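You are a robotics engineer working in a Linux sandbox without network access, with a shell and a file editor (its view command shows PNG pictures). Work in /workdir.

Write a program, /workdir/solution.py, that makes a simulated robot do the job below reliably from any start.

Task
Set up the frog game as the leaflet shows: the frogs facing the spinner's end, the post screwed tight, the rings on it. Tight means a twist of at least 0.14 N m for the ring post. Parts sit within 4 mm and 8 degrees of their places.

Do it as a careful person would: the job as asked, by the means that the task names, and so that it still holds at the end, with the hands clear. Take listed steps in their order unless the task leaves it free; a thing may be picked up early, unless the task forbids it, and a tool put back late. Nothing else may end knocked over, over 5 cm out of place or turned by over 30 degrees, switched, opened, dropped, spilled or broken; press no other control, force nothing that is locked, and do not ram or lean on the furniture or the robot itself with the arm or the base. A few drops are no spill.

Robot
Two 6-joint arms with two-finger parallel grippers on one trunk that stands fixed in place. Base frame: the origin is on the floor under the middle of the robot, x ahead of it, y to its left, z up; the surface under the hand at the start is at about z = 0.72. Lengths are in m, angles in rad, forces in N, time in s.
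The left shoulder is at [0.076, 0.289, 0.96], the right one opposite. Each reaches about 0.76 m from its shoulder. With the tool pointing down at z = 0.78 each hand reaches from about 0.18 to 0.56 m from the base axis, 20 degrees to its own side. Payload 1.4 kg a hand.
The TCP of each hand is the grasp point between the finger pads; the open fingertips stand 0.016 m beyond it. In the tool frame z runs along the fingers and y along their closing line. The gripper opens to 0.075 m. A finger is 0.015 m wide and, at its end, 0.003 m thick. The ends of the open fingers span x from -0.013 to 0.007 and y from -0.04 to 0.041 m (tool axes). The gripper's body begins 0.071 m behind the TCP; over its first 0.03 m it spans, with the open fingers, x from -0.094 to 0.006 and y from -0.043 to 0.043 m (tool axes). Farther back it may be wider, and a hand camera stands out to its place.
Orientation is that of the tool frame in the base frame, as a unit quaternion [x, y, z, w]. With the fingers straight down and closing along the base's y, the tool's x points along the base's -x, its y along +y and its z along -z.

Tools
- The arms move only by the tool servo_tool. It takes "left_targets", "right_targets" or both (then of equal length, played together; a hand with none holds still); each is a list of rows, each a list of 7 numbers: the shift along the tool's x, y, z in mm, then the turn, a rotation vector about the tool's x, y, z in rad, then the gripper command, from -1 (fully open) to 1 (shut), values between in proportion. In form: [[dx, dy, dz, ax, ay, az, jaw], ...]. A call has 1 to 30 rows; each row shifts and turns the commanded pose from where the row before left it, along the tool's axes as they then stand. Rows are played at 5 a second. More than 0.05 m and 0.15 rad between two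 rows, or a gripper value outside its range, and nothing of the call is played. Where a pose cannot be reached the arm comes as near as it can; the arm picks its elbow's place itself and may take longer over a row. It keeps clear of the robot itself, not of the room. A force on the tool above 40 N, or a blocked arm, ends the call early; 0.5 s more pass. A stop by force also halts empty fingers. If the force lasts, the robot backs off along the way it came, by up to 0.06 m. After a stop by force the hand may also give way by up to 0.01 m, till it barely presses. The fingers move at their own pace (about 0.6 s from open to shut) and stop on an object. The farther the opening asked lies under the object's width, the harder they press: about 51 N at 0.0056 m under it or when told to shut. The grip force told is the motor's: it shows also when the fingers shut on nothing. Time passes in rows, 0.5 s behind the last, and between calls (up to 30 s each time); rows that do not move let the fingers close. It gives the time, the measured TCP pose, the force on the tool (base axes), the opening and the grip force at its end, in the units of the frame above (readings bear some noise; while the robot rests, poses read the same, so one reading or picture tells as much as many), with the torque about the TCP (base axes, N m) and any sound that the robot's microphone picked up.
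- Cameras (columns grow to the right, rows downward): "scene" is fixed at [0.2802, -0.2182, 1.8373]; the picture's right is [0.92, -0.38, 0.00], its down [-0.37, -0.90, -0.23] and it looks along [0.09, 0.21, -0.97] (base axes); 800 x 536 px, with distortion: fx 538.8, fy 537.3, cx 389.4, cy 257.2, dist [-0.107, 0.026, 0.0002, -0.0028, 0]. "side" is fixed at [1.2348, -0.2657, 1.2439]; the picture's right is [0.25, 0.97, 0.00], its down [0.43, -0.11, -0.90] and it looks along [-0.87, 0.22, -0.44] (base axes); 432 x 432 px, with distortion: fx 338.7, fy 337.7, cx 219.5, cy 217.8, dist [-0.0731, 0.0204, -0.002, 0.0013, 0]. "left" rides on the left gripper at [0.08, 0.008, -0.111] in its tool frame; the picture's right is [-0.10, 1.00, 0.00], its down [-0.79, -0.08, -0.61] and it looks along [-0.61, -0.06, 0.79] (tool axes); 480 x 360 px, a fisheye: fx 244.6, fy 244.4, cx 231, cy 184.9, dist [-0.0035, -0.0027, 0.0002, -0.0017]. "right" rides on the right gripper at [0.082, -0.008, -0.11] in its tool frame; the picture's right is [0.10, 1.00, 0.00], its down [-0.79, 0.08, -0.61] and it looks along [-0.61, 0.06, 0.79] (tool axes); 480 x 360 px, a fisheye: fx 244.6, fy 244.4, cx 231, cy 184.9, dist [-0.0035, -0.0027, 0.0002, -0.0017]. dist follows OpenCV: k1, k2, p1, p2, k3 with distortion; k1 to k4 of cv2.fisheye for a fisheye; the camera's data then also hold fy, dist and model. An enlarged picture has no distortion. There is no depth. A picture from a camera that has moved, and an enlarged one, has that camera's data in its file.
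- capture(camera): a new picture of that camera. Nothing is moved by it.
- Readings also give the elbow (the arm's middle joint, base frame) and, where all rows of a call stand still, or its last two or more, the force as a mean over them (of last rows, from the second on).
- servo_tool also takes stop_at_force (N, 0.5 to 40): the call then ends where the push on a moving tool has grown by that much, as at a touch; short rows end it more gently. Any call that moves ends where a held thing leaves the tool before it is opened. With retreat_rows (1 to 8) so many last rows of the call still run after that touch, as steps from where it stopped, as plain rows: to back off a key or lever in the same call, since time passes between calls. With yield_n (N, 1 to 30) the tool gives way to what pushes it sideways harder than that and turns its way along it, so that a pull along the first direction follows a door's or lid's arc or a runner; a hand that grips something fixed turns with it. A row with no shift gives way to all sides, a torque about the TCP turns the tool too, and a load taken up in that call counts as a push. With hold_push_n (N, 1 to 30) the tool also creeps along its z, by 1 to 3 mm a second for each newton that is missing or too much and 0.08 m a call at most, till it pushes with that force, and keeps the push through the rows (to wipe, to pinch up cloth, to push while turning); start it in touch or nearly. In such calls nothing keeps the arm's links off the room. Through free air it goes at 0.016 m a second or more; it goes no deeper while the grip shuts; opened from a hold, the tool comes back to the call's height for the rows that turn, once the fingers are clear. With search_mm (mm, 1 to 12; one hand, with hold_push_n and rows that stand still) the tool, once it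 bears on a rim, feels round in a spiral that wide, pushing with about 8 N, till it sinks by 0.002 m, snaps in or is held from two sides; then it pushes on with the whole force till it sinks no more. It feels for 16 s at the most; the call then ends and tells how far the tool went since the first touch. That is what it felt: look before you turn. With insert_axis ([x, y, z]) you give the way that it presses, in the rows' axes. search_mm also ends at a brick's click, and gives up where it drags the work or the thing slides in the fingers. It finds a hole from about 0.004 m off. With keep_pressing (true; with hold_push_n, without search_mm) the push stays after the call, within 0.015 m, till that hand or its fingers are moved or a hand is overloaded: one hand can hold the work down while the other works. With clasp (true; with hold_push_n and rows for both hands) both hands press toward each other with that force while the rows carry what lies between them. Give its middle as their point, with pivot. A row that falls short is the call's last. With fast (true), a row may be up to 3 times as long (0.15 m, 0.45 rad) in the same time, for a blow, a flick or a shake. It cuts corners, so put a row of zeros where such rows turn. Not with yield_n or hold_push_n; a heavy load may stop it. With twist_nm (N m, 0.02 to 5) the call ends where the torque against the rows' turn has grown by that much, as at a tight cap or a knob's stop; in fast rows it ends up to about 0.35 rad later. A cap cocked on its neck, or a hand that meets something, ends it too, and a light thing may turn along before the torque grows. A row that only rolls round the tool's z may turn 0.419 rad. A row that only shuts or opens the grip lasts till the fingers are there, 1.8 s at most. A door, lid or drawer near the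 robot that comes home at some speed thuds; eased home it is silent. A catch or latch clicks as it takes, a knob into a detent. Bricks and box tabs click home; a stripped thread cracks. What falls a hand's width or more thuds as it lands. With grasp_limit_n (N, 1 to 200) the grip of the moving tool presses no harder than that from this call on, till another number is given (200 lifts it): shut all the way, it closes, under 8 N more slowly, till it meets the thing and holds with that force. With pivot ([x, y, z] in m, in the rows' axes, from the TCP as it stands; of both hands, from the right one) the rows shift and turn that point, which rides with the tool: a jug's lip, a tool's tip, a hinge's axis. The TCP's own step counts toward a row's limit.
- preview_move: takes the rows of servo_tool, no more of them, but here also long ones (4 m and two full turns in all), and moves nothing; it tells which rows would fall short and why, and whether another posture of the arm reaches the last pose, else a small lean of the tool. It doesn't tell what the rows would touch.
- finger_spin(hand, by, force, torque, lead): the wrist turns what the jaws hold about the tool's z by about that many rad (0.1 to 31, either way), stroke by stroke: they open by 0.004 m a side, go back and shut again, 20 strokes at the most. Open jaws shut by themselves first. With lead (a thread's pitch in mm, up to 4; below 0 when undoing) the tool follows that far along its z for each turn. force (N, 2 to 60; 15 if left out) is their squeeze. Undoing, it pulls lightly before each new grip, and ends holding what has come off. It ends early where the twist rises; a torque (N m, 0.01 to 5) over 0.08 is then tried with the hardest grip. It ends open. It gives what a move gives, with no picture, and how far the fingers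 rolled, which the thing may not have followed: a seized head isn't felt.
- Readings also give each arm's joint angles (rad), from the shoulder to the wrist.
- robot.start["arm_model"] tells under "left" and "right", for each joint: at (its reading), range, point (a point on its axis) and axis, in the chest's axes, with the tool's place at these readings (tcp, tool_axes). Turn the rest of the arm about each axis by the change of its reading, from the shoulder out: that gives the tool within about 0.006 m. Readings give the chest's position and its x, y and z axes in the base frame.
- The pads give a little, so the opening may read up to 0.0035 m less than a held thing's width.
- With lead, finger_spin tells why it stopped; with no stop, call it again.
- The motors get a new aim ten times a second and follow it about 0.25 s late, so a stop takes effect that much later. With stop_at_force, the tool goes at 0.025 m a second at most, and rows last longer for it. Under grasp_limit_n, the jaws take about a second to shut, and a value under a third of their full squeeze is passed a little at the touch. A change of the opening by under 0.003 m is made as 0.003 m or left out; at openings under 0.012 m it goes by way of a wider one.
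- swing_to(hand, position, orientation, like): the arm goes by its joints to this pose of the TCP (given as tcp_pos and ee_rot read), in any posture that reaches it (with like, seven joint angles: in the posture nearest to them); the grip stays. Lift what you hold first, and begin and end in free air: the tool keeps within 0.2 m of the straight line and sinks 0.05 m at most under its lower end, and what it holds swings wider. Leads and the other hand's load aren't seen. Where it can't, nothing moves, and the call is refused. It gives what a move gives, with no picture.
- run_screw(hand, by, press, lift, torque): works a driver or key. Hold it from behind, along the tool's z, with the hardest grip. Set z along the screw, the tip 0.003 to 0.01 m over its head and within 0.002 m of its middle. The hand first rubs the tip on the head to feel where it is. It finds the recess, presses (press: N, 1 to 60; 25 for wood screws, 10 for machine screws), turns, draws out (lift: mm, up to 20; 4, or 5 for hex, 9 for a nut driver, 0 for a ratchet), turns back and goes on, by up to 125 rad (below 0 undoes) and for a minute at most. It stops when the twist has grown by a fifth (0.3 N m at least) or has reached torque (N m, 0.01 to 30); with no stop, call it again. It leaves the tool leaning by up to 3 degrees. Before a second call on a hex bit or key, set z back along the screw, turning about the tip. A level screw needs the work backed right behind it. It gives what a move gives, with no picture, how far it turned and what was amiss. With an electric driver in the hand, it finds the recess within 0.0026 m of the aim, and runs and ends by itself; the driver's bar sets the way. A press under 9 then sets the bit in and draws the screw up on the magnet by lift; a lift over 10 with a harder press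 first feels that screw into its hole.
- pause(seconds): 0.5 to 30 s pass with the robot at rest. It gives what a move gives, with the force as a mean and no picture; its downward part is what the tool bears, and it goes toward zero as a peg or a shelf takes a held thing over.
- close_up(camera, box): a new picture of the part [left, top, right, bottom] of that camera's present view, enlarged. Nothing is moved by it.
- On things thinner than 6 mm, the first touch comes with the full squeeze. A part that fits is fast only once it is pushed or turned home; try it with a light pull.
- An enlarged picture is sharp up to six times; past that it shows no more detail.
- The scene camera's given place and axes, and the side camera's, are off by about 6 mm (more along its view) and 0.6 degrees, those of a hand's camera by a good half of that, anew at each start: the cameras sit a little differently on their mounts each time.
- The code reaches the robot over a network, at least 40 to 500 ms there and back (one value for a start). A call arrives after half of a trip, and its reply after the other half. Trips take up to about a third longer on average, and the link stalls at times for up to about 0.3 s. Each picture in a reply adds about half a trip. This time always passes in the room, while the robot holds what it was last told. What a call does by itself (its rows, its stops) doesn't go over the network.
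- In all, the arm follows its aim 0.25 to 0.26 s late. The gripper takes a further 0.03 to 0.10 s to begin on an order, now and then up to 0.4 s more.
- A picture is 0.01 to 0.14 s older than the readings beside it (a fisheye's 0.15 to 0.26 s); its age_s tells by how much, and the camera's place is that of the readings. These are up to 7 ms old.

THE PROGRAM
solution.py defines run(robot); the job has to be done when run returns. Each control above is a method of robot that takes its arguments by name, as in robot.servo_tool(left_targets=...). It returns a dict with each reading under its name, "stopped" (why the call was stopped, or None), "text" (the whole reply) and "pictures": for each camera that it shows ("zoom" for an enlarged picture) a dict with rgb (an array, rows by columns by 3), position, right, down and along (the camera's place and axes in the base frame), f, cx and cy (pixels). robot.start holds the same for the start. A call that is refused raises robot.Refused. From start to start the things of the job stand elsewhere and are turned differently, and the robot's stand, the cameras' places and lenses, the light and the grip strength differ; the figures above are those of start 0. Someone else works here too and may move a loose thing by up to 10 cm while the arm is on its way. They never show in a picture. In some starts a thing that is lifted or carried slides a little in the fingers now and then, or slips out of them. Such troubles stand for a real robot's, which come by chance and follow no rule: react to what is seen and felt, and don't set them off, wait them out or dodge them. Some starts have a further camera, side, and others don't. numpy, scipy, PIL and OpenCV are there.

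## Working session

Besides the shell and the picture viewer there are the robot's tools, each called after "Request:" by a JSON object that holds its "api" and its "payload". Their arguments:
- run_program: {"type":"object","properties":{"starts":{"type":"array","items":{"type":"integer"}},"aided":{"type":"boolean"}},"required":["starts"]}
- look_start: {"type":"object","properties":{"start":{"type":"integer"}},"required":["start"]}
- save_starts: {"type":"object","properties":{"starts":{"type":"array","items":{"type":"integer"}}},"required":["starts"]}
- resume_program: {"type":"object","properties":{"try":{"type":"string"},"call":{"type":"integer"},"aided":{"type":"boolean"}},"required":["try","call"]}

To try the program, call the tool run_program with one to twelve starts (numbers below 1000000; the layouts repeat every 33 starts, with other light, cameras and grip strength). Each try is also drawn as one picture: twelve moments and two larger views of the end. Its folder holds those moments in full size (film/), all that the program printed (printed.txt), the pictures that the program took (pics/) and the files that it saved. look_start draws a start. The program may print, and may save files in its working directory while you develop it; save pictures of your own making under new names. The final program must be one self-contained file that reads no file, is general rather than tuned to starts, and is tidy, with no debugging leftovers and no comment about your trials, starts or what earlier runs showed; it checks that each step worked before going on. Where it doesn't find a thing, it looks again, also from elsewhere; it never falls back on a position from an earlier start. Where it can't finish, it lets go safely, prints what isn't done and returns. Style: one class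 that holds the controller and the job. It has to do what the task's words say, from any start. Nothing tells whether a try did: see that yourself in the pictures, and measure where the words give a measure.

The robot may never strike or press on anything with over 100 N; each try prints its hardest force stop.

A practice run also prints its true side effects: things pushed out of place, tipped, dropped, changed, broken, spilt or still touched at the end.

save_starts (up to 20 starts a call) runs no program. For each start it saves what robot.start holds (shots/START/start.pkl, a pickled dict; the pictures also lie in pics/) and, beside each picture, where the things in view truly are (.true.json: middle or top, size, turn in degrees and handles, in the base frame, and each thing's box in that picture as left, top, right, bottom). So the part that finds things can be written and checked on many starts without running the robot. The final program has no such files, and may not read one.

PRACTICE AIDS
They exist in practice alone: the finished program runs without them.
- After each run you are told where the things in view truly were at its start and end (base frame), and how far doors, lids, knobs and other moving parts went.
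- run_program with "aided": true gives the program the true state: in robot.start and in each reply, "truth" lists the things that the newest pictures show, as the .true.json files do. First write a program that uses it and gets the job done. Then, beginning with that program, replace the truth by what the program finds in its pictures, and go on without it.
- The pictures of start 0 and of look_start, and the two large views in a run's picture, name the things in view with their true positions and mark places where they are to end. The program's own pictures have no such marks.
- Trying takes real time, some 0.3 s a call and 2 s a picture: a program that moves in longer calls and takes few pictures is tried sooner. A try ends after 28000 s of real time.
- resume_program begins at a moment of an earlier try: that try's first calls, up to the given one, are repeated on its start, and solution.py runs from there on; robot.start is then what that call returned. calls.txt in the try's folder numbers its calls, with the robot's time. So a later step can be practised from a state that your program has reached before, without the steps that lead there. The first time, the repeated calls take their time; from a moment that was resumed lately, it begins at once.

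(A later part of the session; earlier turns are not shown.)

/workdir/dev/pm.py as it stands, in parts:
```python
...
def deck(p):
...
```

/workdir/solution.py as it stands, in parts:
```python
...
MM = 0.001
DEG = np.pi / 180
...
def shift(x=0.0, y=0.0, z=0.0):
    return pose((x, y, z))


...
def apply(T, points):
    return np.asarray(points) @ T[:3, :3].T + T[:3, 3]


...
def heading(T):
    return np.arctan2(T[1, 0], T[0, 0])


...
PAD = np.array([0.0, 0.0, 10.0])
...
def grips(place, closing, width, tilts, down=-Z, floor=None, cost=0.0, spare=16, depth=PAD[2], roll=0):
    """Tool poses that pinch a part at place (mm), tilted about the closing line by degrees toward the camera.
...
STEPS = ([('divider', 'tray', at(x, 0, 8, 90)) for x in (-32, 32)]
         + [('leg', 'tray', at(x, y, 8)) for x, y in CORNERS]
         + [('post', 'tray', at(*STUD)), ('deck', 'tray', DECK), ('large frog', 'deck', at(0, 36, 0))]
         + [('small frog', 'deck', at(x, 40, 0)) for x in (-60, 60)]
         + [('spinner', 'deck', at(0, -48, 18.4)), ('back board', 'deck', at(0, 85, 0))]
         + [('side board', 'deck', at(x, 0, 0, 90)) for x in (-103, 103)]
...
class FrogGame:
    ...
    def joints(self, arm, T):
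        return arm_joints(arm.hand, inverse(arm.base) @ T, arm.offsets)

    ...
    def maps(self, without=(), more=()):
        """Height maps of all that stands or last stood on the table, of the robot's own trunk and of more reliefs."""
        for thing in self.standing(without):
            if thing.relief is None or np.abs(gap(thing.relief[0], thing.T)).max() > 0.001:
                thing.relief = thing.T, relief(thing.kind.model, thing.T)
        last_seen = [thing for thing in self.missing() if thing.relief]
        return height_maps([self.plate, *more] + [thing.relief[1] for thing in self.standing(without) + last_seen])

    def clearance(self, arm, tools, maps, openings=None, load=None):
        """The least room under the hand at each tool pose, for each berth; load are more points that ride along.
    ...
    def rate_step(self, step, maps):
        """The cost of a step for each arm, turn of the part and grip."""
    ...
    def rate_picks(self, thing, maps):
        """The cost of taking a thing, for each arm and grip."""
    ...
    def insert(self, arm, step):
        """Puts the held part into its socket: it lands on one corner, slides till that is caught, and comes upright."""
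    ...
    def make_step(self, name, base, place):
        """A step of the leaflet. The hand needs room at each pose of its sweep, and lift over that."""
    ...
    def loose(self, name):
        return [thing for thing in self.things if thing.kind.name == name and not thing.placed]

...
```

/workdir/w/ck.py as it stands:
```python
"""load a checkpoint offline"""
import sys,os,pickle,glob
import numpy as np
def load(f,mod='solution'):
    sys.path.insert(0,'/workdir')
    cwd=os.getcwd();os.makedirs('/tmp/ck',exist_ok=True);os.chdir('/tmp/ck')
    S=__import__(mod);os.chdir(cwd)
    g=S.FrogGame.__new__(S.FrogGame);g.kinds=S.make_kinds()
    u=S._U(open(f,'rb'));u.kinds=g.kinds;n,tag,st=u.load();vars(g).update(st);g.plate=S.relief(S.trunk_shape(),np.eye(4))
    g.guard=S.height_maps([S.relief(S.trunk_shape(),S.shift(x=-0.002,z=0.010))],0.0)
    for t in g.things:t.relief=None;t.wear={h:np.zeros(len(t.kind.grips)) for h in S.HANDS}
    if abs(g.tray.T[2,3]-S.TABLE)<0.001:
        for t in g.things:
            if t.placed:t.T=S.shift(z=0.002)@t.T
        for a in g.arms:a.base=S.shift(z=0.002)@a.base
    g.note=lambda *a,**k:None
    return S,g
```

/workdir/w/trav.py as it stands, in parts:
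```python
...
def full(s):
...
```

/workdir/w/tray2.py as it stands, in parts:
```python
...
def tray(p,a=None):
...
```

```bash
cd /workdir; echo 28; grep -E "spot|TROUBLE|plan post|plan spin" runs/066_start28/trace.txt | cut -c1-150; echo 32; grep -E "spot|TROUBLE|plan ring|checkpoint 1[5-9]|pull" runs/066_start32/trace.txt | cut -c1-150; echo 30; sed -n '/checkpoint 12 /,$p' runs/066_start30/trace.txt | grep -vE "landed|corner|level |edge  |upright" | cut -c1-190 | head -120
```

```text
28
[8 13s] spot small frog sup=0.85 n=269 sh=1.00 at=[ 398.62 -356.82  720.  ]
[8 13s] spot ring sup=0.93 n=151 sh=1.00 at=[ 362.88 -265.84  720.  ]
[9 13s] spot small frog sup=0.84 n=281 sh=1.00 at=[ 318.16 -104.04  720.  ]
[9 13s] spot large frog sup=0.84 n=407 sh=1.00 at=[ 355.41 -189.62  720.  ]
[10 13s] spot post sup=0.85 n=210 sh=1.00 at=[ 728.96 -207.87  733.6 ]
[11 13s] spot ring sup=0.94 n=141 sh=0.93 at=[ 656.04 -390.15  720.  ]
[13 13s] spot spinner sup=0.85 n=234 sh=1.00 at=[ 766.44 -337.2   730.25]
[45 105s] spot ring sup=0.77 n=145 sh=1.00 at=[ 492.3  -389.59  720.  ]
[45 105s] spot ring sup=0.80 n=149 sh=1.00 at=[ 547.28 -401.66  720.  ]
[199 384s] TROUBLE no way was found to take the post to its place 
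[200 387s] TROUBLE no way was found to take the post to its place 
[201 389s] TROUBLE no way was found to take the post to its place 
[202 391s] TROUBLE no way was found to take the post to its place 
32
[8 13s] spot small frog sup=0.73 n=283 sh=1.00 at=[306.15 -80.61 720.  ]
[8 13s] spot small frog sup=0.81 n=274 sh=1.00 at=[ 525.57 -362.16  720.  ]
[8 13s] spot ring sup=0.84 n=150 sh=1.00 at=[ 335.31 -304.52  720.  ]
[8 13s] spot ring sup=0.83 n=150 sh=1.00 at=[ 314.56 -218.13  720.  ]
[8 13s] spot ring sup=0.75 n=149 sh=1.00 at=[ 450.47 -302.83  720.  ]
[8 13s] spot post sup=0.94 n=169 sh=1.00 at=[ 371.3  -108.97  733.6 ]
[8 13s] spot spinner sup=0.86 n=238 sh=1.00 at=[ 381.37 -176.68  730.25]
[9 13s] spot large frog sup=0.76 n=354 sh=1.00 at=[633.62  58.57 720.  ]
[9 13s] spot ring sup=0.81 n=145 sh=1.00 at=[ 746.38 -104.9   720.  ]
[221 454s] TROUBLE the post has slipped 
[410 763s] TROUBLE the left arm was stopped: stopped in row 6 (left hand): the held thing left the tool; the commanded pose is now the measured one 
[413 767s] spot small frog sup=0.86 n=168 sh=1.00 at=[427.15 423.03 737.  ]
== checkpoint 15 call 573 cpu 143
[573 1070s] plan ring hand=right cost=1.27 rest=False tilt=8.0 rough=False
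== checkpoint 16 call 590 cpu 147
[590 1102s] plan ring hand=right cost=1.27 rest=False tilt=8.0 rough=False
== checkpoint 17 call 611 cpu 151
[611 1134s] plan ring hand=right cost=1.38 rest=False tilt=8.0 rough=False
== checkpoint 18 call 632 cpu 155
[632 1173s] TROUBLE no way was found to take the ring to its place 
[633 1176s] TROUBLE no way was found to take the ring to its place 
[634 1178s] TROUBLE no way was found to take the ring to its place 
[635 1181s] TROUBLE no way was found to take the ring to its place 
30
== checkpoint 12 call 463 cpu 109
[463 991s] plan back board hand=right cost=19.54 rest=False tilt=50.0 rough=False
[465 1019s] locate back board sup=0.80 n=237 sh=0.80 off=[-1.14 -0.19  1.21 -0.36  0.22 -0.28]
[467 1024s] edge-on sup=0.86 n=120 sh=1.00 off=[ 0.99  0.67  0.93 -0.44  0.35 -0.18]
[469 1028s] at grip index=176 closing=90.0 miss=[ 0.14  0.32  0.06  0.17 -0.02  0.11]
[470 1029s] shut width=5.3 force=52.9 miss=[-0.11  0.71  0.07  0.01 -0.07  0.02]
[471 1032s] plan handover cost=17.8 index=53 put=inf tool=[ 0.5   0.71 -0.5   0.45 -0.04  1.02] take=[ 0.45 -0.56 -0.69  0.46  0.11  1.04]
[473 1037s] held back board sup=0.83 n=66 sh=0.66 off=[-1.09 -1.23 -0.51 -0.29  0.43 -0.71] slid=False
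[476 1044s] edge-on sup=0.99 n=110 sh=0.83 off=[-1.42  1.98 -0.02  0.91 -0.28  0.32]
[479 1050s] passed width=5.3 miss=[ 0.43 -0.85 -0.79 -0.05 -0.09  0.08]
[482 1061s] plan handover cost=17.74 index=177 put=inf tool=[ 0.35 -0.71 -0.61  0.45  0.04  1.02] take=[ 0.51  0.67 -0.54  0.42 -0.11  1.03]
[484 1064s] held back board sup=0.97 n=87 sh=0.66 off=[ 0.67 -0.28 -0.54  0.18 -0.25  0.01] slid=False
[487 1073s] edge-on sup=0.90 n=100 sh=1.00 off=[0.42 2.96 0.31 0.09 0.11 0.35]
[491 1080s] passed width=5.3 miss=[ 1.56  0.47 -0.23  0.09  0.04  0.15]
[494 1089s] plan handover cost=18.1 index=89 put=inf tool=[ 0.35  0.71 -0.61  0.45 -0.04  1.02] take=[ 0.43 -0.81 -0.4   0.45  0.12  0.98]
[496 1092s] held back board sup=0.88 n=65 sh=0.65 off=[ 1.66 -0.41 -1.29 -0.07 -0.02 -0.35] slid=False
[499 1102s] edge-on sup=0.80 n=120 sh=1.00 off=[-0.09 -2.75  0.06 -0.69  0.03 -0.21]
[502 1107s] passed width=5.3 miss=[-0.46  0.68 -0.21  0.12  0.1   0.01]
[505 1118s] plan handover cost=18.26 index=180 put=inf tool=[ 0.5  -0.71 -0.5   0.45  0.04  1.02] take=[ 0.51  0.44 -0.74  0.46 -0.12  1.04]
[507 1122s] held back board sup=0.76 n=71 sh=0.65 off=[-1.37  0.44 -0.68  0.02  0.22 -0.2 ] slid=False
[510 1129s] edge-on sup=0.92 n=89 sh=0.67 off=[ 0.38  2.24 -0.03  0.29  0.1   0.36]
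[513 1134s] passed width=5.3 miss=[-0.1   0.7  -0.69  0.07 -0.04  0.09]
[516 1145s] plan handover cost=17.9 index=51 put=inf tool=[ 0.35  0.71 -0.61  0.45 -0.04  1.02] take=[ 0.46 -0.77 -0.45  0.41  0.08  1.05]
[518 1149s] held back board sup=0.88 n=82 sh=0.62 off=[ 0.54  0.89 -0.64  0.7   0.08  0.42] slid=False
[521 1158s] edge-on sup=0.90 n=94 sh=0.94 off=[-0.16 -4.8   1.37 -1.28 -0.38 -0.48]
[525 1165s] passed width=5.3 miss=[-0.13  0.9  -0.24 -0.07  0.06  0.13]
[528 1174s] plan handover cost=19.45 index=154 put=inf tool=[ 0.35 -0.87 -0.35  0.45  0.04  1.02] take=[ 0.35  0.74 -0.58  0.47 -0.08  1.01]
[530 1178s] held back board sup=0.93 n=98 sh=0.85 off=[-0.93 -0.24  2.08  0.08 -0.28  0.54] slid=False
[533 1187s] edge-on sup=0.77 n=170 sh=1.00 off=[-0.04  2.91 -0.57  0.12 -0.05 -0.96]
[535 1192s] passed width=5.3 miss=[ 0.34  0.59 -0.2  -0.08 -0.26 -0.06]
[538 1203s] plan handover cost=18.81 index=92 put=inf tool=[ 0.25  0.87 -0.43  0.45 -0.04  1.02] take=[ 0.47 -0.74 -0.48  0.42  0.11  1.03]
[540 1206s] held back board sup=0.83 n=86 sh=0.72 off=[ 0.6  -0.58 -1.07 -0.05  0.15 -0.42] slid=False
[543 1215s] edge-on sup=0.92 n=82 sh=1.00 off=[-0.87 -0.32  1.59 -0.1  -0.46 -0.31]
[547 1222s] passed width=5.3 miss=[ 0.08 -0.61  1.32  0.06 -0.   -0.12]
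[550 1234s] plan handover cost=17.87 index=136 put=inf tool=[ 0.5  -0.71 -0.5   0.45  0.04  1.02] take=[ 0.39  0.67 -0.63  0.47 -0.09  1.02]
[552 1237s] held back board sup=0.93 n=83 sh=0.78 off=[ 0.48 -0.65  0.44 -0.03 -0.13  0.63] slid=False
[555 1244s] edge-on sup=0.66 n=132 sh=0.99 off=[-0.08  5.29  0.21  0.25 -0.07 -0.29]
[557 1248s] passed width=5.3 miss=[-0.73 -0.17  0.8  -0.01  0.06  0.12]
[560 1259s] plan handover cost=20.03 index=74 put=inf tool=[ 0.35  0.71 -0.61  0.45 -0.04  1.02] take=[ 0.46 -0.77 -0.45  0.42  0.07  1.04]
[562 1262s] held back board sup=0.85 n=96 sh=0.72 off=[-0.65  0.99  0.53  0.68  0.09  0.21] slid=False
[565 1272s] edge-on sup=0.89 n=82 sh=1.00 off=[ 0.04 -4.15 -0.02 -1.03  0.01 -0.25]
[570 1280s] passed width=5.3 miss=[ 0.68 -0.85  0.81  0.2   0.21 -0.08]
[573 1289s] plan handover cost=19.19 index=182 put=inf tool=[ 0.35 -0.71 -0.61  0.36  0.04  1.02] take=[ 0.21  0.67 -0.71  0.4  -0.08  0.96]
[575 1292s] held back board sup=0.89 n=100 sh=0.85 off=[ 1.89 -0.61  0.02  0.05 -0.38  0.72] slid=False
[578 1299s] edge-on sup=0.81 n=85 sh=0.63 off=[ 0.3   3.78  0.02 -0.23  0.04 -0.76]
[581 1304s] passed width=5.3 miss=[-0.   -0.73  0.9   0.08  0.06  0.06]
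[584 1315s] plan handover cost=20.7 index=93 put=inf tool=[ 0.35  0.71 -0.61  0.45 -0.04  1.02] take=[ 0.51 -0.67 -0.54  0.39  0.1   1.07]
[586 1318s] held back board sup=0.80 n=76 sh=0.54 off=[-0.96  0.28 -1.97  0.48  0.28  0.24] slid=False
[589 1328s] edge-on sup=0.92 n=82 sh=1.00 off=[ 0.08 -7.26  0.76 -1.06 -0.18  0.68]
[592 1333s] passed width=5.3 miss=[-1.03 -0.49 -1.12 -0.04 -0.15 -0.04]
[595 1342s] plan handover cost=18.66 index=128 put=inf tool=[ 0.35 -0.71 -0.61  0.45  0.04  1.02] take=[ 0.43  0.81 -0.4   0.46 -0.09  0.98]
[597 1346s] held back board sup=0.92 n=62 sh=0.74 off=[-0.79  0.39 -0.62  0.18  0.06  0.17] slid=False
[600 1356s] edge-on sup=0.75 n=171 sh=1.00 off=[-0.19  2.91 -0.59 -0.13 -0.05 -0.23]
[603 1361s] passed width=5.3 miss=[-0.14 -0.44  0.05  0.12  0.03 -0.2 ]
[606 1372s] plan handover cost=23.64 index=93 put=inf tool=[ 0.35  0.71 -0.61  0.45 -0.04  1.02] take=[ 0.43 -0.81 -0.4   0.43  0.09  1.02]
[608 1375s] held back board sup=0.81 n=114 sh=0.74 off=[ 0.99 -0.64 -1.09 -0.29  0.28 -0.27] slid=False
[611 1385s] edge-on sup=0.98 n=82 sh=1.00 off=[-1.38 -2.64  2.19 -0.24 -0.72 -0.01]
[613 1389s] passed width=5.3 miss=[ 0.58  1.44  0.8  -0.02  0.01  0.43]
[616 1400s] plan handover cost=18.74 index=172 put=inf tool=[ 0.35 -0.71 -0.61  0.45  0.04  1.02] take=[ 0.49  0.72 -0.49  0.48 -0.1   0.95]
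[618 1404s] held back board sup=0.92 n=58 sh=0.71 off=[ 1.19  0.59 -0.76  0.29 -0.01  0.1 ] slid=False
[621 1413s] edge-on sup=0.77 n=160 sh=1.00 off=[ 0.18  2.1  -0.45 -0.08 -0.04 -0.13]
[627 1422s] passed width=5.3 miss=[-0.09 -0.21  0.03  0.3   0.18  0.08]
[630 1434s] plan handover cost=24.34 index=74 put=inf tool=[ 0.35  0.71 -0.61  0.45 -0.04  1.02] take=[ 0.49 -0.72 -0.5   0.39  0.09  1.07]
[632 1436s] held back board sup=0.83 n=91 sh=0.65 off=[ 0.79 -1.79 -0.9  -0.47  0.05 -0.68] slid=False
[635 1446s] edge-on sup=0.84 n=82 sh=1.00 off=[-0.04 -0.46 -0.12  0.09  0.02 -0.3 ]
[639 1453s] passed width=5.3 miss=[ 0.27  0.01  1.08 -0.    0.09  0.15]
[642 1464s] plan handover cost=20.08 index=160 put=inf tool=[ 0.5  -0.71 -0.5   0.45  0.04  1.02] take=[ 0.32  0.77 -0.56  0.5  -0.08  0.98]
[644 1468s] held back board sup=0.83 n=97 sh=0.82 off=[-0.35 -0.28  0.95  0.38 -0.22  0.79] slid=False
[647 1475s] edge-on sup=0.91 n=104 sh=0.78 off=[ 1.16  6.3  -0.16  0.82  0.22 -0.44]
[651 1481s] passed width=5.3 miss=[-1.1  -0.01 -0.92 -0.12  0.13  0.22]
[654 1492s] plan handover cost=20.2 index=26 put=inf tool=[ 0.43  0.5  -0.75  0.45 -0.04  1.02] take=[ 0.35 -0.9  -0.26  0.43  0.04  1.03]
[656 1496s] held back board sup=0.85 n=79 sh=0.59 off=[-0.8   0.28 -0.81  0.34  0.15 -0.08] slid=False
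[659 1505s] edge-on sup=0.91 n=60 sh=0.73 off=[-0.33 -2.2  -0.37 -0.86  0.1  -0.95]
[662 1510s] passed width=5.3 miss=[-1.17  1.74  0.53 -0.1  -0.24  0.1 ]
[665 1520s] plan handover cost=23.14 index=175 put=inf tool=[ 0.25 -0.87 -0.43  0.36  0.04  1.02] take=[ 0.14  0.82 -0.55  0.39 -0.05  0.98]
[667 1523s] held back board sup=0.83 n=92 sh=0.56 off=[-3.03  0.48  0.19  0.38 -0.08  0.66] slid=False
[670 1533s] edge-on sup=0.80 n=161 sh=1.00 off=[ 0.92  1.57  0.13 -0.22  0.15 -0.96]
[672 1537s] passed width=5.3 miss=[-0.26  0.05  1.29 -0.22  0.05 -0.17]
[675 1548s] plan handover cost=19.15 index=75 put=inf tool=[ 0.5   0.71 -0.5   0.45 -0.04  1.02] take=[ 0.51 -0.44 -0.74  0.46  0.12  1.04]
[677 1551s] held back board sup=0.85 n=77 sh=0.64 off=[ 2.6  -1.13 -1.11 -0.29 -0.22 -0.56] slid=False
[680 1558s] edge-on sup=0.98 n=98 sh=0.67 off=[-0.98  1.96  0.1   1.29 -0.18 -0.07]
[683 1564s] passed width=5.3 miss=[-0.29 -0.35  0.03  0.04  0.01 -0.18]
[686 1574s] plan handover cost=18.16 index=133 put=inf tool=[ 0.35 -0.71 -0.61  0.45  0.04  1.02] take=[ 0.46  0.77 -0.45  0.41 -0.08  1.05]
[688 1578s] held back board sup=0.96 n=79 sh=0.61 off=[ 0.3  -0.34 -0.66  0.27 -0.24 -0.01] slid=False
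[691 1587s] edge-on sup=0.89 n=94 sh=0.94 off=[ 0.37  2.37 -0.53 -0.08 -0.06  0.64]
[694 1593s] passed width=5.3 miss=[-0.23 -0.2  -0.67  0.18 -0.1   0.05]
[697 1602s] plan handover cost=20.19 index=27 put=inf tool=[ 0.5   0.71 -0.5   0.45 -0.04  1.02] take=[ 0.31 -0.77 -0.56  0.48  0.05  1.  ]
[699 1605s] held back board sup=0.79 n=82 sh=0.77 off=[ 0.71 -0.33  0.14 -0.14  0.23 -0.4 ] slid=False
[702 1612s] edge-on sup=0.97 n=119 sh=0.73 off=[-0.78  1.61 -0.26  0.83 -0.2  -0.21]
[704 1616s] passed width=5.3 miss=[-1.52  0.26  0.72 -0.18  0.01 -0.05]
[707 1627s] plan handover cost=19.76 index=179 put=inf tool=[ 0.25 -0.87 -0.43  0.45  0.04  1.02] take=[ 0.5   0.69 -0.53  0.42 -0.09  1.04]
[709 1630s] held back board sup=0.96 n=94 sh=0.65 off=[ 1.3  -0.67 -1.14  0.08 -0.43 -0.03] slid=False
[712 1640s] edge-on sup=0.90 n=82 sh=1.00 off=[ 0.18  4.35 -1.01  0.27 -0.24  1.41]
[714 1644s] passed width=5.3 miss=[-0.08 -1.18  0.64  0.06 -0.01 -0.21]
[717 1653s] plan handover cost=18.42 index=47 put=inf tool=[ 0.35  0.87 -0.35  0.45 -0.04  1.02] take=[ 0.35 -0.74 -0.58  0.46  0.09  1.03]
[719 1656s] held back board sup=0.84 n=58 sh=0.71 off=[ 0.33 -0.1  -0.8  -0.13 -0.02 -0.02] slid=False
[722 1666s] edge-on sup=0.79 n=140 sh=1.00 off=[-0.03 -4.31  0.02 -0.66 -0.05 -0.01]
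[725 1671s] passed width=5.3 miss=[ 0.62  0.23  0.19  0.17 -0.13 -0.26]
[728 1682s] plan handover cost=21.23 index=158 put=inf tool=[ 0.25 -0.87 -0.43  0.45  0.04  1.02] take=[ 0.47  0.74 -0.48  0.42 -0.07  1.04]
[730 1685s] held back board sup=0.73 n=108 sh=0.73 off=[-1.29  0.3   1.95 -0.34 -0.07 -0.12] slid=False
[733 1695s] edge-on sup=0.87 n=82 sh=1.00 off=[-0.04  4.57  0.33  0.76  0.07  1.35]
[735 1699s] passed width=5.3 miss=[ 0.1  -0.47  0.75 -0.06 -0.01 -0.19]
[738 1710s] plan handover cost=19.42 index=86 put=inf tool=[ 0.35  0.71 -0.61  0.36 -0.04  1.02] take=[ 0.19 -0.72 -0.67  0.4   0.08  0.95]
[740 1714s] held back board sup=0.78 n=75 sh=0.88 off=[ 0.99  0.31  0.27  0.23 -0.07 -0.1 ] slid=False
[743 1723s] edge-on sup=0.76 n=160 sh=1.00 off=[-0.25 -2.52 -0.22 -1.11 -0.01 -0.09]
[748 1731s] passed width=5.3 miss=[ 1.55 -0.26  0.38  0.17  0.3  -0.16]
[751 1742s] plan handover cost=22.67 index=179 put=inf tool=[ 0.35 -0.71 -0.61  0.45  0.04  1.02] take=[ 0.49  0.72 -0.5   0.39 -0.1   1.06]
[753 1745s] held back board sup=0.89 n=82 sh=0.57 off=[-1.2  -1.11  2.42 -0.34 -0.22  0.65] slid=False
[756 1755s] edge-on sup=0.82 n=82 sh=1.00 off=[ 0.3   3.68  0.55  0.59  0.23 -0.07]
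[759 1760s] passed width=5.3 miss=[ 0.53 -0.43 -0.75  0.14  0.16 -0.03]
[762 1771s] plan handover cost=18.77 index=2 put=inf tool=[ 0.5   0.71 -0.5   0.45 -0.04  1.02] take=[ 0.39 -0.67 -0.63  0.47  0.06  1.02]
[764 1775s] held back board sup=0.84 n=58 sh=0.71 off=[-1.02 -0.23  0.39 -0.16 -0.01  0.  ] slid=False
[767 1782s] edge-on sup=0.88 n=133 sh=0.84 off=[ 0.12  0.43  0.03  0.9  -0.   -0.6 ]
[773 1791s] passed width=5.3 miss=[ 0.43  0.12 -0.55  0.01  0.12  0.07]
[776 1802s] plan handover cost=25.38 index=179 put=inf tool=[ 0.35 -0.71 -0.61  0.45  0.04  1.02] take=[ 0.51  0.67 -0.54  0.43 -0.06  1.03]
[778 1804s] held back board sup=0.79 n=96 sh=0.68 off=[ 2.01 -0.23 -0.38  0.14 -0.24  0.07] slid=False
[781 1814s] edge-on sup=0.90 n=82 sh=1.00 off=[0.11 2.95 0.45 0.17 0.14 0.81]
[783 1818s] passed width=5.3 miss=[-0.35 -0.64  0.99 -0.05 -0.05 -0.16]
[786 1827s] plan handover cost=18.9 index=78 put=inf tool=[ 0.35  0.71 -0.61  0.45 -0.04  1.02] take=[ 0.26 -0.56 -0.79  0.49  0.1   0.96]
[788 1830s] held back board sup=0.95 n=58 sh=0.71 off=[-0.23 -0.    0.29 -0.02 -0.04 -0.01] slid=False
```

View /workdir/runs/066_start30/film.png

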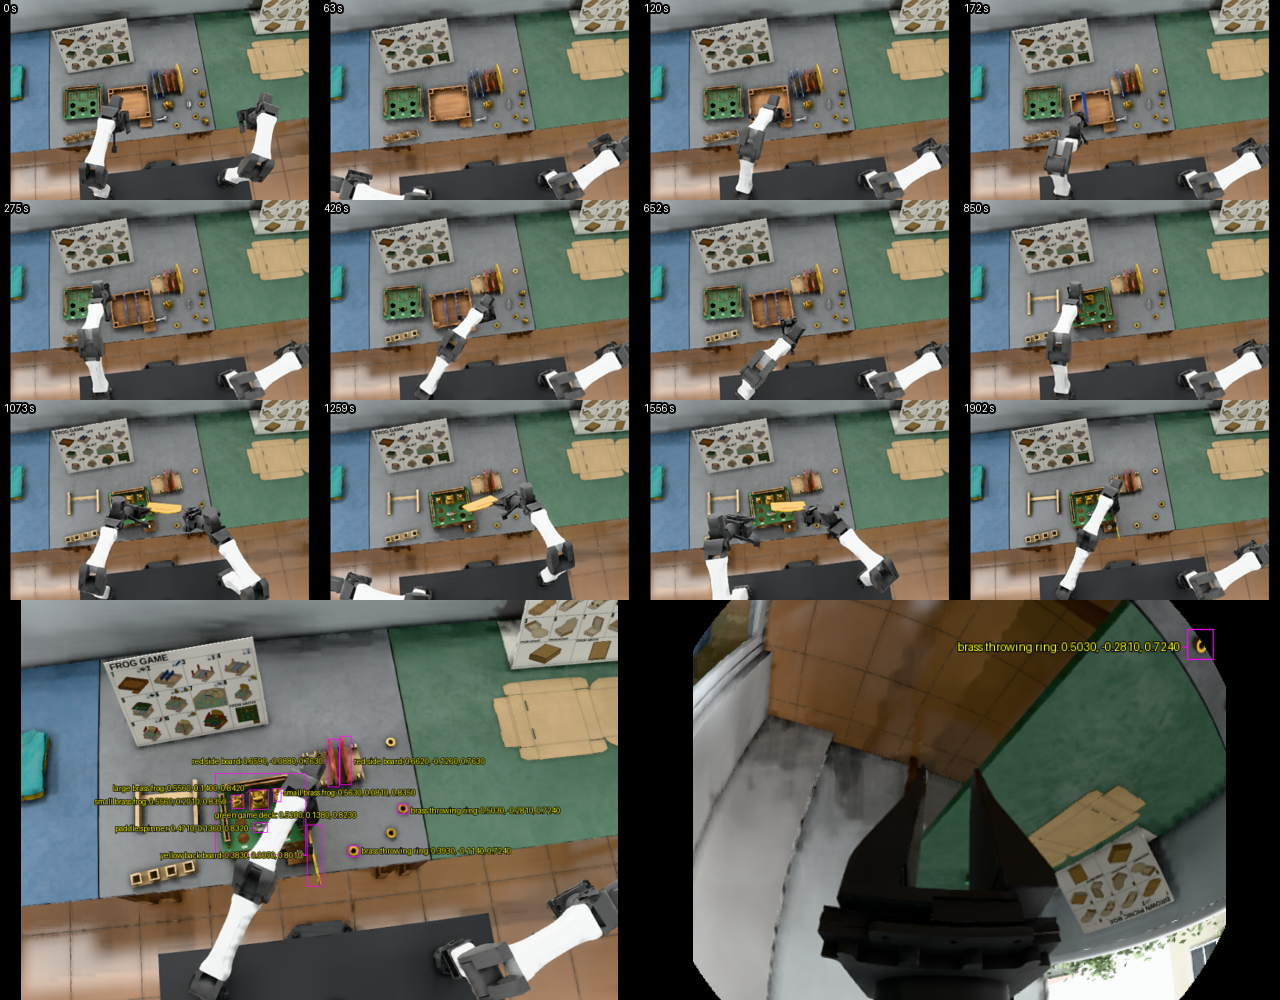

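```bash
cd /workdir; grep -E "pull|dragged|misfits" runs/066_start30/trace.txt | cut -c1-200; grep -E "pull|dragged" runs/066_start{47,57,56,28,29,31,27}/trace.txt | cut -c1-200; cat > w/an30.py <<'EOF'
import sys,glob,time;sys.path.insert(0,'/workdir/w')
from ck import *
S,g=load(glob.glob('/workdir/runs/066_start30/ck_*_12_*.pkl')[0])
from solution import *
step=g.make_step(*STEPS[12]);th=g.loose('back board')[0];k=th.kind;maps=g.maps([th])
print('home',g.home[:3,3],heading(g.home)/DEG,'tray',g.tray.T[:3,3],heading(g.tray.T)/DEG,'deck',g.deck.T[:3,3])
puts=g.rate_step(step,maps);print(np.isfinite(puts).sum((1,2)),np.isfinite(g.rate_picks(th,maps)).sum(1))
goals=step.base.T@step.place@k.symmetry
for arm in g.arms:
    tools=(goals[:,None]@k.grips).reshape(-1,4,4)
    q,r0=g.joints(arm,tools);r1=g.joints(arm,shift(z=step.lift)@tools)[1];r=np.minimum(r0,r1)
    cl=g.clearance(arm,tools,maps,np.full(len(tools),0.016))[0]
    for i in np.argsort(-r)[:12]:
        G=k.grips[i%len(k.grips)]
        print(arm.hand,i%len(k.grips),'pad',(apply(G,PAD*MM)*1e3).round(),'z',tools[i,:3,2].round(2),'x',tools[i,:3,0].round(2),'room',r0[i].round(3),r1[i].round(3),'clear',(cl[i]*1e3).round(),q[i].round(2))
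EOF
python3 w/an30.py
```

```text
[20 58s] misfits m=[0.83 0.6  1.1  0.56 1.07] off=[  7.83   7.16   5.51   8.09 -20.85 -13.09] base=[19.04  6.69  0.8   2.36 -6.2   0.  ]
[32 91s] misfits m=[2.18 2.68 1.45 1.02 1.33] off=[-13.5   -3.59   2.23  38.48  19.95  17.4 ] base=[ 15.5   -9.76  -3.18 -14.91   1.42   0.  ]
[32 91s] pull hand=left point=[  0. -96.  26.] way=[-34.64 -20.     0.  ] cost=16.96
[43 119s] drag pull=[-3.67 -2.09  0.  ] gone=3.57 off=[ 2.35 -3.1  -1.09 -0.19 -0.4  -0.15]
[44 120s] drag pull=[-3.93 -2.24  0.  ] gone=6.71 off=[ 3.36 -5.67 -0.39  0.26 -0.68  0.21]
[45 121s] drag pull=[-4.21 -2.52  0.  ] gone=9.33 off=[ 3.93 -8.34 -0.75  0.11 -0.66  0.3 ]
[46 123s] drag pull=[-4.62 -2.92  0.  ] gone=10.87 off=[ 4.37 -9.8  -0.84  0.04 -0.7   0.42]
[47 124s] drag pull=[-4.66 -3.05  0.  ] gone=15.23 off=[  6.22 -13.62  -1.37  -0.32  -0.57   0.7 ]
[48 125s] drag pull=[-4.75 -3.14  0.  ] gone=19.48 off=[  7.95 -17.12  -1.6   -0.38  -0.58   1.16]
[49 126s] drag pull=[-4.79 -3.33  0.  ] gone=23.66 off=[  8.68 -21.09  -1.59  -0.36  -0.41   1.58]
[50 128s] drag pull=[-4.83 -3.49  0.  ] gone=27.93 off=[ 10.64 -24.74  -1.89  -0.42  -0.58   1.82]
[51 129s] drag pull=[-4.88 -3.57  0.  ] gone=32.44 off=[ 12.71 -28.34  -1.31  -0.28  -0.62   2.21]
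[52 130s] drag pull=[-4.73 -3.6   0.  ] gone=38.13 off=[ 14.41 -33.57  -1.67  -0.42  -0.45   2.65]
[53 131s] drag pull=[-4.53 -3.65  0.  ] gone=42.96 off=[ 16.11 -37.81  -1.35  -0.31  -0.43   2.98]
[58 140s] dragged moved=[ 13.8  -33.56   0.     0.     0.     3.14]
runs/066_start47/trace.txt:[31 90s] pull hand=right point=[116. -48.  26.] way=[-34.64 -20.     0.  ] cost=1.94
runs/066_start47/trace.txt:[37 104s] drag pull=[-3.51 -1.83  0.  ] gone=5.25 off=[ 3.8  -3.65 -2.38  0.06 -0.29 -0.17]
runs/066_start47/trace.txt:[38 106s] drag pull=[-4.09 -2.29  0.  ] gone=5.72 off=[ 2.49 -4.47 -0.48  0.82 -0.04 -0.22]
runs/066_start47/trace.txt:[39 107s] drag pull=[-4.66 -2.47  0.  ] gone=7.03 off=[ 4.6  -4.61 -1.62  0.8  -0.22 -0.36]
runs/066_start47/trace.txt:[40 108s] drag pull=[-5.17 -2.55  0.  ] gone=9.06 off=[ 6.16 -5.59 -1.71  0.69 -0.16 -0.69]
runs/066_start47/trace.txt:[41 110s] drag pull=[-5.33 -2.77  0.  ] gone=12.49 off=[ 6.42 -9.09 -1.17  0.79 -0.18 -0.86]
runs/066_start47/trace.txt:[42 111s] drag pull=[-5.42 -2.72  0.  ] gone=17.14 off=[ 10.03 -12.15  -1.66   0.66  -0.23  -1.06]
runs/066_start47/trace.txt:[43 112s] drag pull=[-5.45 -2.71  0.  ] gone=22.03 off=[ 12.41 -15.91  -1.6    0.68  -0.23  -1.4 ]
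runs/066_start47/trace.txt:[44 114s] drag pull=[-5.55 -2.59  0.  ] gone=26.88 off=[ 16.03 -18.66  -2.21   0.55  -0.24  -1.95]
runs/066_start47/trace.txt:[45 115s] drag pull=[-5.89 -2.72  0.  ] gone=29.63 off=[ 16.95 -21.19  -1.77   0.65  -0.27  -2.01]
runs/066_start47/trace.txt:[46 116s] drag pull=[-5.64 -2.73  0.  ] gone=35.94 off=[ 19.26 -26.95  -2.52   0.25  -0.28  -2.26]
runs/066_start47/trace.txt:[47 117s] drag pull=[-5.8  -2.87  0.  ] gone=39.67 off=[ 22.08 -28.94  -1.98   0.34  -0.38  -2.73]
runs/066_start47/trace.txt:[52 127s] dragged moved=[ 19.26 -29.2    0.     0.     0.    -2.71]
runs/066_start57/trace.txt:[32 95s] pull hand=right point=[ 66. -96.  26.] way=[-28.98  -7.76   0.  ] cost=8.3
runs/066_start57/trace.txt:[39 110s] drag pull=[-3.84 -1.16  0.  ] gone=4.98 off=[ 0.52 -5.11 -1.58 -0.48  0.36 -0.1 ]
runs/066_start57/trace.txt:[40 111s] drag pull=[-4.14 -1.46  0.  ] gone=7.67 off=[ 1.7  -6.87 -0.12 -0.08  0.69 -0.82]
runs/066_start57/trace.txt:[41 112s] drag pull=[-4.38 -1.78  0.  ] gone=10.68 off=[ 3.06 -9.42 -1.23 -0.35  0.7  -1.28]
runs/066_start57/trace.txt:[42 114s] drag pull=[-4.62 -2.14  0.  ] gone=13.67 off=[  3.96 -12.03  -0.34  -0.39   1.08  -1.61]
runs/066_start57/trace.txt:[43 115s] drag pull=[-4.65 -2.36  0.  ] gone=18.14 off=[  6.54 -15.71  -1.11  -0.45   0.9   -2.09]
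runs/066_start57/trace.txt:[44 116s] drag pull=[-4.69 -2.56  0.  ] gone=22.55 off=[  8.81 -19.29  -1.06  -0.48   0.91  -2.72]
runs/066_start57/trace.txt:[45 117s] drag pull=[-4.95 -2.77  0.  ] gone=25.62 off=[ 10.53 -21.76  -0.73  -0.45   0.99  -3.1 ]
runs/066_start57/trace.txt:[46 118s] drag pull=[-4.99 -2.92  0.  ] gone=30.13 off=[ 12.47 -25.75  -1.94  -0.61   0.83  -3.53]
runs/066_start57/trace.txt:[51 128s] dragged moved=[ 10.94 -20.61   0.     0.     0.    -3.54]
runs/066_start57/trace.txt:[51 128s] pull hand=left point=[-66. -96.  26.] way=[-19.32  -5.18   0.  ] cost=6.34
runs/066_start57/trace.txt:[60 152s] drag pull=[-3.64 -0.93  0.  ] gone=6.52 off=[ 1.9  -5.8  -0.29 -0.43 -0.48  0.41]
runs/066_start57/trace.txt:[61 153s] drag pull=[-3.91 -1.03  0.  ] gone=9.76 off=[ 1.   -8.   -0.33 -0.22 -0.28  1.24]
runs/066_start57/trace.txt:[62 154s] drag pull=[-3.95 -1.14  0.  ] gone=14.32 off=[  0.9  -11.63  -0.42  -0.28  -0.67   2.01]
runs/066_start57/trace.txt:[63 156s] drag pull=[-4.11 -1.19  0.  ] gone=18.25 off=[  1.49 -14.36   0.1   -0.34  -0.93   2.78]
runs/066_start57/trace.txt:[64 157s] drag pull=[-4.11 -1.24  0.  ] gone=21.92 off=[  1.16 -17.22  -0.54  -0.45  -0.73   3.48]
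runs/066_start57/trace.txt:[69 165s] dragged moved=[ 10.92 -35.96   0.     0.     0.    -0.2 ]
runs/066_start56/trace.txt:[32 80s] pull hand=left point=[  0. -96.  26.] way=[-34.64 -20.     0.  ] cost=11.59
runs/066_start56/trace.txt:[39 101s] drag pull=[-3.71 -2.31  0.  ] gone=2.71 off=[ 0.55 -3.01 -1.58 -0.43 -0.26  0.09]
runs/066_start56/trace.txt:[40 102s] drag pull=[-3.98 -2.69  0.  ] gone=5.03 off=[ 1.69 -4.96 -0.94 -0.06 -0.48  0.03]
runs/066_start56/trace.txt:[41 103s] drag pull=[-4.1  -2.97  0.  ] gone=8.53 off=[ 3.22 -8.   -1.03 -0.14 -0.43  0.19]
runs/066_start56/trace.txt:[42 104s] drag pull=[-4.03 -3.24  0.  ] gone=13.07 off=[  4.57 -12.32  -1.66  -0.41  -0.48   0.49]
runs/066_start56/trace.txt:[43 105s] drag pull=[-4.38 -3.64  0.  ] gone=14.93 off=[  5.92 -13.46  -0.74  -0.1   -0.69   0.63]
runs/066_start56/trace.txt:[44 106s] drag pull=[-4.62 -4.    0.  ] gone=17.48 off=[  6.76 -15.78  -0.98  -0.25  -0.59   0.82]
runs/066_start56/trace.txt:[45 107s] drag pull=[-4.66 -4.24  0.  ] gone=21.51 off=[  8.32 -19.34  -1.7   -0.43  -0.63   1.12]
runs/066_start56/trace.txt:[46 108s] drag pull=[-4.64 -4.25  0.  ] gone=26.61 off=[ 11.16 -23.24  -1.42  -0.46  -0.5    1.46]
runs/066_start56/trace.txt:[47 109s] drag pull=[-4.77 -4.38  0.  ] gone=30.49 off=[ 12.67 -26.64  -1.43  -0.4   -0.73   1.72]
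runs/066_start56/trace.txt:[48 110s] drag pull=[-4.57 -4.17  0.  ] gone=37.2 off=[ 16.22 -32.12  -1.71  -0.58  -0.85   2.09]
runs/066_start56/trace.txt:[49 111s] drag pull=[-4.76 -4.22  0.  ] gone=40.85 off=[ 17.37 -35.25  -1.41  -0.31  -0.67   2.36]
runs/066_start56/trace.txt:[54 118s] dragged moved=[ 15.93 -33.5    0.     0.     0.     2.19]
runs/066_start28/trace.txt:[45 105s] pull hand=right point=[ 66. -96.  26.] way=[-15.    25.98   0.  ] cost=0.29
runs/066_start28/trace.txt:[51 116s] drag pull=[-1.65  3.15  0.  ] gone=7.81 off=[-5.24 -4.01 -1.31 -0.5   0.62 -0.8 ]
runs/066_start28/trace.txt:[52 117s] drag pull=[-1.63  3.57  0.  ] gone=10.55 off=[-5.93 -4.92 -1.59 -0.42  0.15 -1.54]
runs/066_start28/trace.txt:[53 118s] drag pull=[-1.51  3.93  0.  ] gone=14.02 off=[-7.22 -6.16 -2.3  -0.58  0.07 -2.39]
runs/066_start28/trace.txt:[54 120s] drag pull=[-1.23  4.2   0.  ] gone=18.4 off=[-9.23 -7.91 -2.43 -0.55 -0.18 -3.21]
runs/066_start28/trace.txt:[55 120s] drag pull=[-1.03  4.53  0.  ] gone=22.29 off=[-11.11  -8.74  -2.43  -0.51  -0.35  -4.08]
runs/066_start28/trace.txt:[56 122s] drag pull=[-0.86  4.85  0.  ] gone=26.07 off=[-13.04  -9.59  -1.82  -0.43  -0.33  -4.91]
runs/066_start28/trace.txt:[57 123s] drag pull=[-0.77  5.32  0.  ] gone=28.81 off=[-14.36 -10.3   -1.61  -0.28  -0.39  -5.48]
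runs/066_start28/trace.txt:[58 124s] drag pull=[-0.63  5.67  0.  ] gone=30.57 off=[-15.25 -10.75  -1.27  -0.3   -0.27  -5.89]
runs/066_start28/trace.txt:[63 132s] dragged moved=[-15.17 -11.14   0.     0.     0.    -6.46]
runs/066_start29/trace.txt:[33 92s] pull hand=right point=[116. -48.  26.] way=[-19.32  -5.18   0.  ] cost=0.23
runs/066_start29/trace.txt:[42 107s] drag pull=[-3.83 -1.26  0.  ] gone=4.81 off=[-0.35 -5.42 -1.07 -0.2   0.27  0.15]
runs/066_start29/trace.txt:[43 108s] drag pull=[-4.15 -1.5   0.  ] gone=7.53 off=[ 1.22 -6.57 -0.01  0.86  0.22 -0.27]
runs/066_start29/trace.txt:[44 110s] drag pull=[-4.54 -1.75  0.  ] gone=9.74 off=[ 2.17 -8.04 -0.26  0.77  0.27 -0.61]
runs/066_start29/trace.txt:[45 111s] drag pull=[-4.86 -2.01  0.  ] gone=12.39 off=[ 3.06 -9.79 -0.48  0.84  0.16 -1.02]
runs/066_start29/trace.txt:[46 112s] drag pull=[-5.18 -2.17  0.  ] gone=15.2 off=[  4.55 -11.83  -0.18   0.87   0.23  -1.27]
runs/066_start29/trace.txt:[47 113s] drag pull=[-5.24 -2.16  0.  ] gone=19.85 off=[  6.75 -15.46  -0.86   0.71   0.14  -1.66]
runs/066_start29/trace.txt:[52 121s] dragged moved=[  7.54 -11.54   0.     0.     0.    -2.35]
runs/066_start31/trace.txt:[35 92s] pull hand=right point=[116. -48.  26.] way=[-38.64  10.35   0.  ] cost=1.03
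runs/066_start31/trace.txt:[42 107s] drag pull=[-4.04  0.89  0.  ] gone=4.18 off=[-2.37 -3.77 -0.45 -0.42  0.42 -0.07]
runs/066_start31/trace.txt:[43 108s] drag pull=[-4.54  0.91  0.  ] gone=6.15 off=[-2.   -4.77 -0.21  0.03  0.36 -0.48]
runs/066_start31/trace.txt:[44 109s] drag pull=[-5.06  0.95  0.  ] gone=7.93 off=[-2.22 -5.99 -0.04  0.05  0.42 -0.74]
runs/066_start31/trace.txt:[45 111s] drag pull=[-5.4   1.04  0.  ] gone=10.74 off=[-2.03 -7.93 -0.66  0.1   0.34 -1.18]
runs/066_start31/trace.txt:[46 112s] drag pull=[-5.78  1.15  0.  ] gone=13.25 off=[-2.23 -9.54 -0.45  0.16  0.35 -1.58]
runs/066_start31/trace.txt:[47 113s] drag pull=[-6.04  1.34  0.  ] gone=16.37 off=[ -2.15 -12.01  -0.05   0.22   0.42  -1.92]
runs/066_start31/trace.txt:[48 114s] drag pull=[-6.14  1.48  0.  ] gone=20.51 off=[ -2.37 -14.26  -0.49   0.23   0.26  -2.8 ]
runs/066_start31/trace.txt:[49 116s] drag pull=[-6.34  1.64  0.  ] gone=24.07 off=[ -2.64 -16.27  -0.66   0.02   0.18  -3.55]
runs/066_start31/trace.txt:[50 117s] drag pull=[-6.44  1.72  0.  ] gone=28.36 off=[ -3.21 -18.77  -1.31  -0.05   0.12  -4.37]
runs/066_start31/trace.txt:[51 118s] drag pull=[-6.39  1.62  0.  ] gone=33.82 off=[ -4.53 -22.03  -1.05  -0.16   0.07  -5.31]
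runs/066_start31/trace.txt:[52 119s] drag pull=[-6.47  1.59  0.  ] gone=38.39 off=[ -4.62 -24.64  -0.98  -0.06   0.13  -6.24]
runs/066_start31/trace.txt:[53 121s] drag pull=[-6.34  1.53  0.  ] gone=42.86 off=[ -4.74 -27.32  -0.91   0.04   0.1   -7.09]
runs/066_start31/trace.txt:[58 130s] dragged moved=[ -3.54 -25.01   0.     0.     0.    -7.39]
runs/066_start27/trace.txt:[34 91s] pull hand=left point=[ 66. -96.  26.] way=[-21.21  21.21   0.  ] cost=0.3
runs/066_start27/trace.txt:[42 114s] drag pull=[-2.76  2.88  0.  ] gone=5.09 off=[-2.62 -3.7  -0.5  -0.23  0.15 -0.37]
runs/066_start27/trace.txt:[43 116s] drag pull=[-2.69  3.12  0.  ] gone=9.32 off=[-3.05 -6.19 -1.1  -0.13 -0.56 -1.32]
runs/066_start27/trace.txt:[44 117s] drag pull=[-2.82  3.61  0.  ] gone=11.56 off=[-3.41 -7.29 -0.78 -0.09 -0.49 -1.93]
runs/066_start27/trace.txt:[45 118s] drag pull=[-2.62  3.88  0.  ] gone=16.29 off=[ -4.74 -10.08  -1.01  -0.24  -0.47  -2.87]
runs/066_start27/trace.txt:[46 119s] drag pull=[-2.55  4.24  0.  ] gone=20.01 off=[ -6.1  -11.75  -0.97  -0.23  -0.43  -3.68]
runs/066_start27/trace.txt:[47 120s] drag pull=[-2.56  4.67  0.  ] gone=23.06 off=[ -6.98 -13.15  -0.81  -0.21  -0.44  -4.4 ]
runs/066_start27/trace.txt:[48 122s] drag pull=[-2.32  4.82  0.  ] gone=28.46 off=[ -9.15 -16.    -1.14  -0.33  -0.31  -5.39]
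runs/066_start27/trace.txt:[49 123s] drag pull=[-2.21  5.08  0.  ] gone=31.33 off=[-10.23 -17.36  -0.92  -0.17  -0.25  -5.96]
runs/066_start27/trace.txt:[54 131s] dragged moved=[ -7.29 -14.78   0.     0.     0.    -6.56]
home [0.57 0.15 0.72] -90.25707302526055 tray [0.53 0.14 0.72] -87.81132392335385 deck [0.53 0.14 0.81]
[0 0] [ 0 34]
left 107 pad [-10.   0. 102.] z [ 0.04 -0.96 -0.28] x [-0.01  0.28 -0.96] room -0.088 -0.186 clear 74.0 [-0.    1.34  0.23  1.44 -1.27 -1.45]
left 26 pad [ 10.   0. 102.] z [ 0.04 -0.96 -0.28] x [-0.01  0.28 -0.96] room -0.088 -0.186 clear 74.0 [-0.    1.34  0.23  1.44 -1.27 -1.45]
left 12 pad [ 10.   0. 102.] z [ 0.03 -0.91 -0.41] x [-0.02  0.41 -0.91] room -0.085 -0.197 clear 71.0 [-0.06  1.3   0.23  1.38 -1.12 -1.33]
left 120 pad [-10.   0. 102.] z [ 0.03 -0.91 -0.41] x [-0.02  0.41 -0.91] room -0.085 -0.197 clear 71.0 [-0.06  1.3   0.23  1.38 -1.12 -1.33]
left 25 pad [ 10.   0. 102.] z [ 0.03 -0.91 -0.41] x [-0.02  0.41 -0.91] room -0.139 -0.25 clear 74.0 [-0.03  1.3   0.23  1.46 -1.13 -1.42]
left 106 pad [-10.   0. 102.] z [ 0.03 -0.91 -0.41] x [-0.02  0.41 -0.91] room -0.139 -0.25 clear 74.0 [-0.03  1.3   0.23  1.46 -1.13 -1.42]
left 146 pad [-40.   0.  97.] z [ 0.03 -0.85 -0.53] x [-0.02  0.53 -0.85] room -0.142 -0.261 clear 68.0 [-0.15  1.28  0.23  1.33 -0.97 -1.23]
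left 38 pad [40.  0. 97.] z [ 0.03 -0.85 -0.53] x [-0.02  0.53 -0.85] room -0.142 -0.261 clear 68.0 [-0.15  1.28  0.23  1.33 -0.97 -1.23]
left 119 pad [-10.   0. 102.] z [ 0.03 -0.85 -0.53] x [-0.02  0.53 -0.85] room -0.179 -0.303 clear 73.0 [-0.09  1.27  0.23  1.42 -0.98 -1.32]
left 11 pad [ 10.   0. 102.] z [ 0.03 -0.85 -0.53] x [-0.02  0.53 -0.85] room -0.179 -0.303 clear 73.0 [-0.09  1.27  0.23  1.42 -0.98 -1.32]
left 180 pad [-73.   0.  72.] z [ 0.02 -0.5  -0.87] x [ 0.03 -0.87  0.5 ] room -0.223 -0.325 clear 44.0 [ 0.06  1.33  0.23  1.58 -0.5   1.55]
left 75 pad [73.  0. 72.] z [ 0.02 -0.5  -0.87] x [ 0.03 -0.87  0.5 ] room -0.223 -0.325 clear 44.0 [ 0.06  1.33  0.23  1.58 -0.5   1.55]
right 179 pad [-73.   0.  72.] z [-0.04  0.96 -0.28] x [ 0.01 -0.28 -0.96] room -0.028 -0.081 clear 43.0 [0.37 1.38 0.37 0.49 1.14 0.65]
right 93 pad [73.  0. 72.] z [-0.04  0.96 -0.28] x [ 0.01 -0.28 -0.96] room -0.028 -0.081 clear 43.0 [0.37 1.38 0.37 0.49 1.14 0.65]
right 74 pad [62.  0. 88.] z [-0.04  0.96 -0.28] x [ 0.01 -0.28 -0.96] room -0.081 -0.109 clear 60.0 [0.39 1.42 0.24 0.56 1.12 0.62]
right 158 pad [-62.   0.  88.] z [-0.04  0.96 -0.28] x [ 0.01 -0.28 -0.96] room -0.081 -0.109 clear 60.0 [0.39 1.42 0.24 0.56 1.12 0.62]
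right 52 pad [40.  0. 97.] z [-0.04  0.96 -0.28] x [ 0.01 -0.28 -0.96] room -0.117 -0.191 clear 69.0 [0.42 1.41 0.24 0.53 1.1  0.57]
right 134 pad [-40.   0.  97.] z [-0.04  0.96 -0.28] x [ 0.01 -0.28 -0.96] room -0.117 -0.191 clear 69.0 [0.42 1.41 0.24 0.53 1.1  0.57]
right 92 pad [73.  0. 72.] z [-0.03  0.91 -0.41] x [ 0.02 -0.41 -0.91] room -0.221 -0.3 clear 44.0 [0.39 1.39 0.24 0.81 1.03 0.82]
right 178 pad [-73.   0.  72.] z [-0.03  0.91 -0.41] x [ 0.02 -0.41 -0.91] room -0.221 -0.3 clear 44.0 [0.39 1.39 0.24 0.81 1.03 0.82]
right 26 pad [ 10.   0. 102.] z [-0.04  0.96 -0.28] x [ 0.01 -0.28 -0.96] room -0.232 -0.306 clear 74.0 [0.47 1.4  0.24 0.48 1.06 0.52]
right 107 pad [-10.   0. 102.] z [-0.04  0.96 -0.28] x [ 0.01 -0.28 -0.96] room -0.232 -0.306 clear 74.0 [0.47 1.4  0.24 0.48 1.06 0.52]
right 157 pad [-62.   0.  88.] z [-0.03  0.91 -0.41] x [ 0.02 -0.41 -0.91] room -0.284 -0.374 clear 60.0 [0.41 1.36 0.24 0.81 1.02 0.79]
right 73 pad [62.  0. 88.] z [-0.03  0.91 -0.41] x [ 0.02 -0.41 -0.91] room -0.284 -0.374 clear 60.0 [0.41 1.36 0.24 0.81 1.02 0.79]
```

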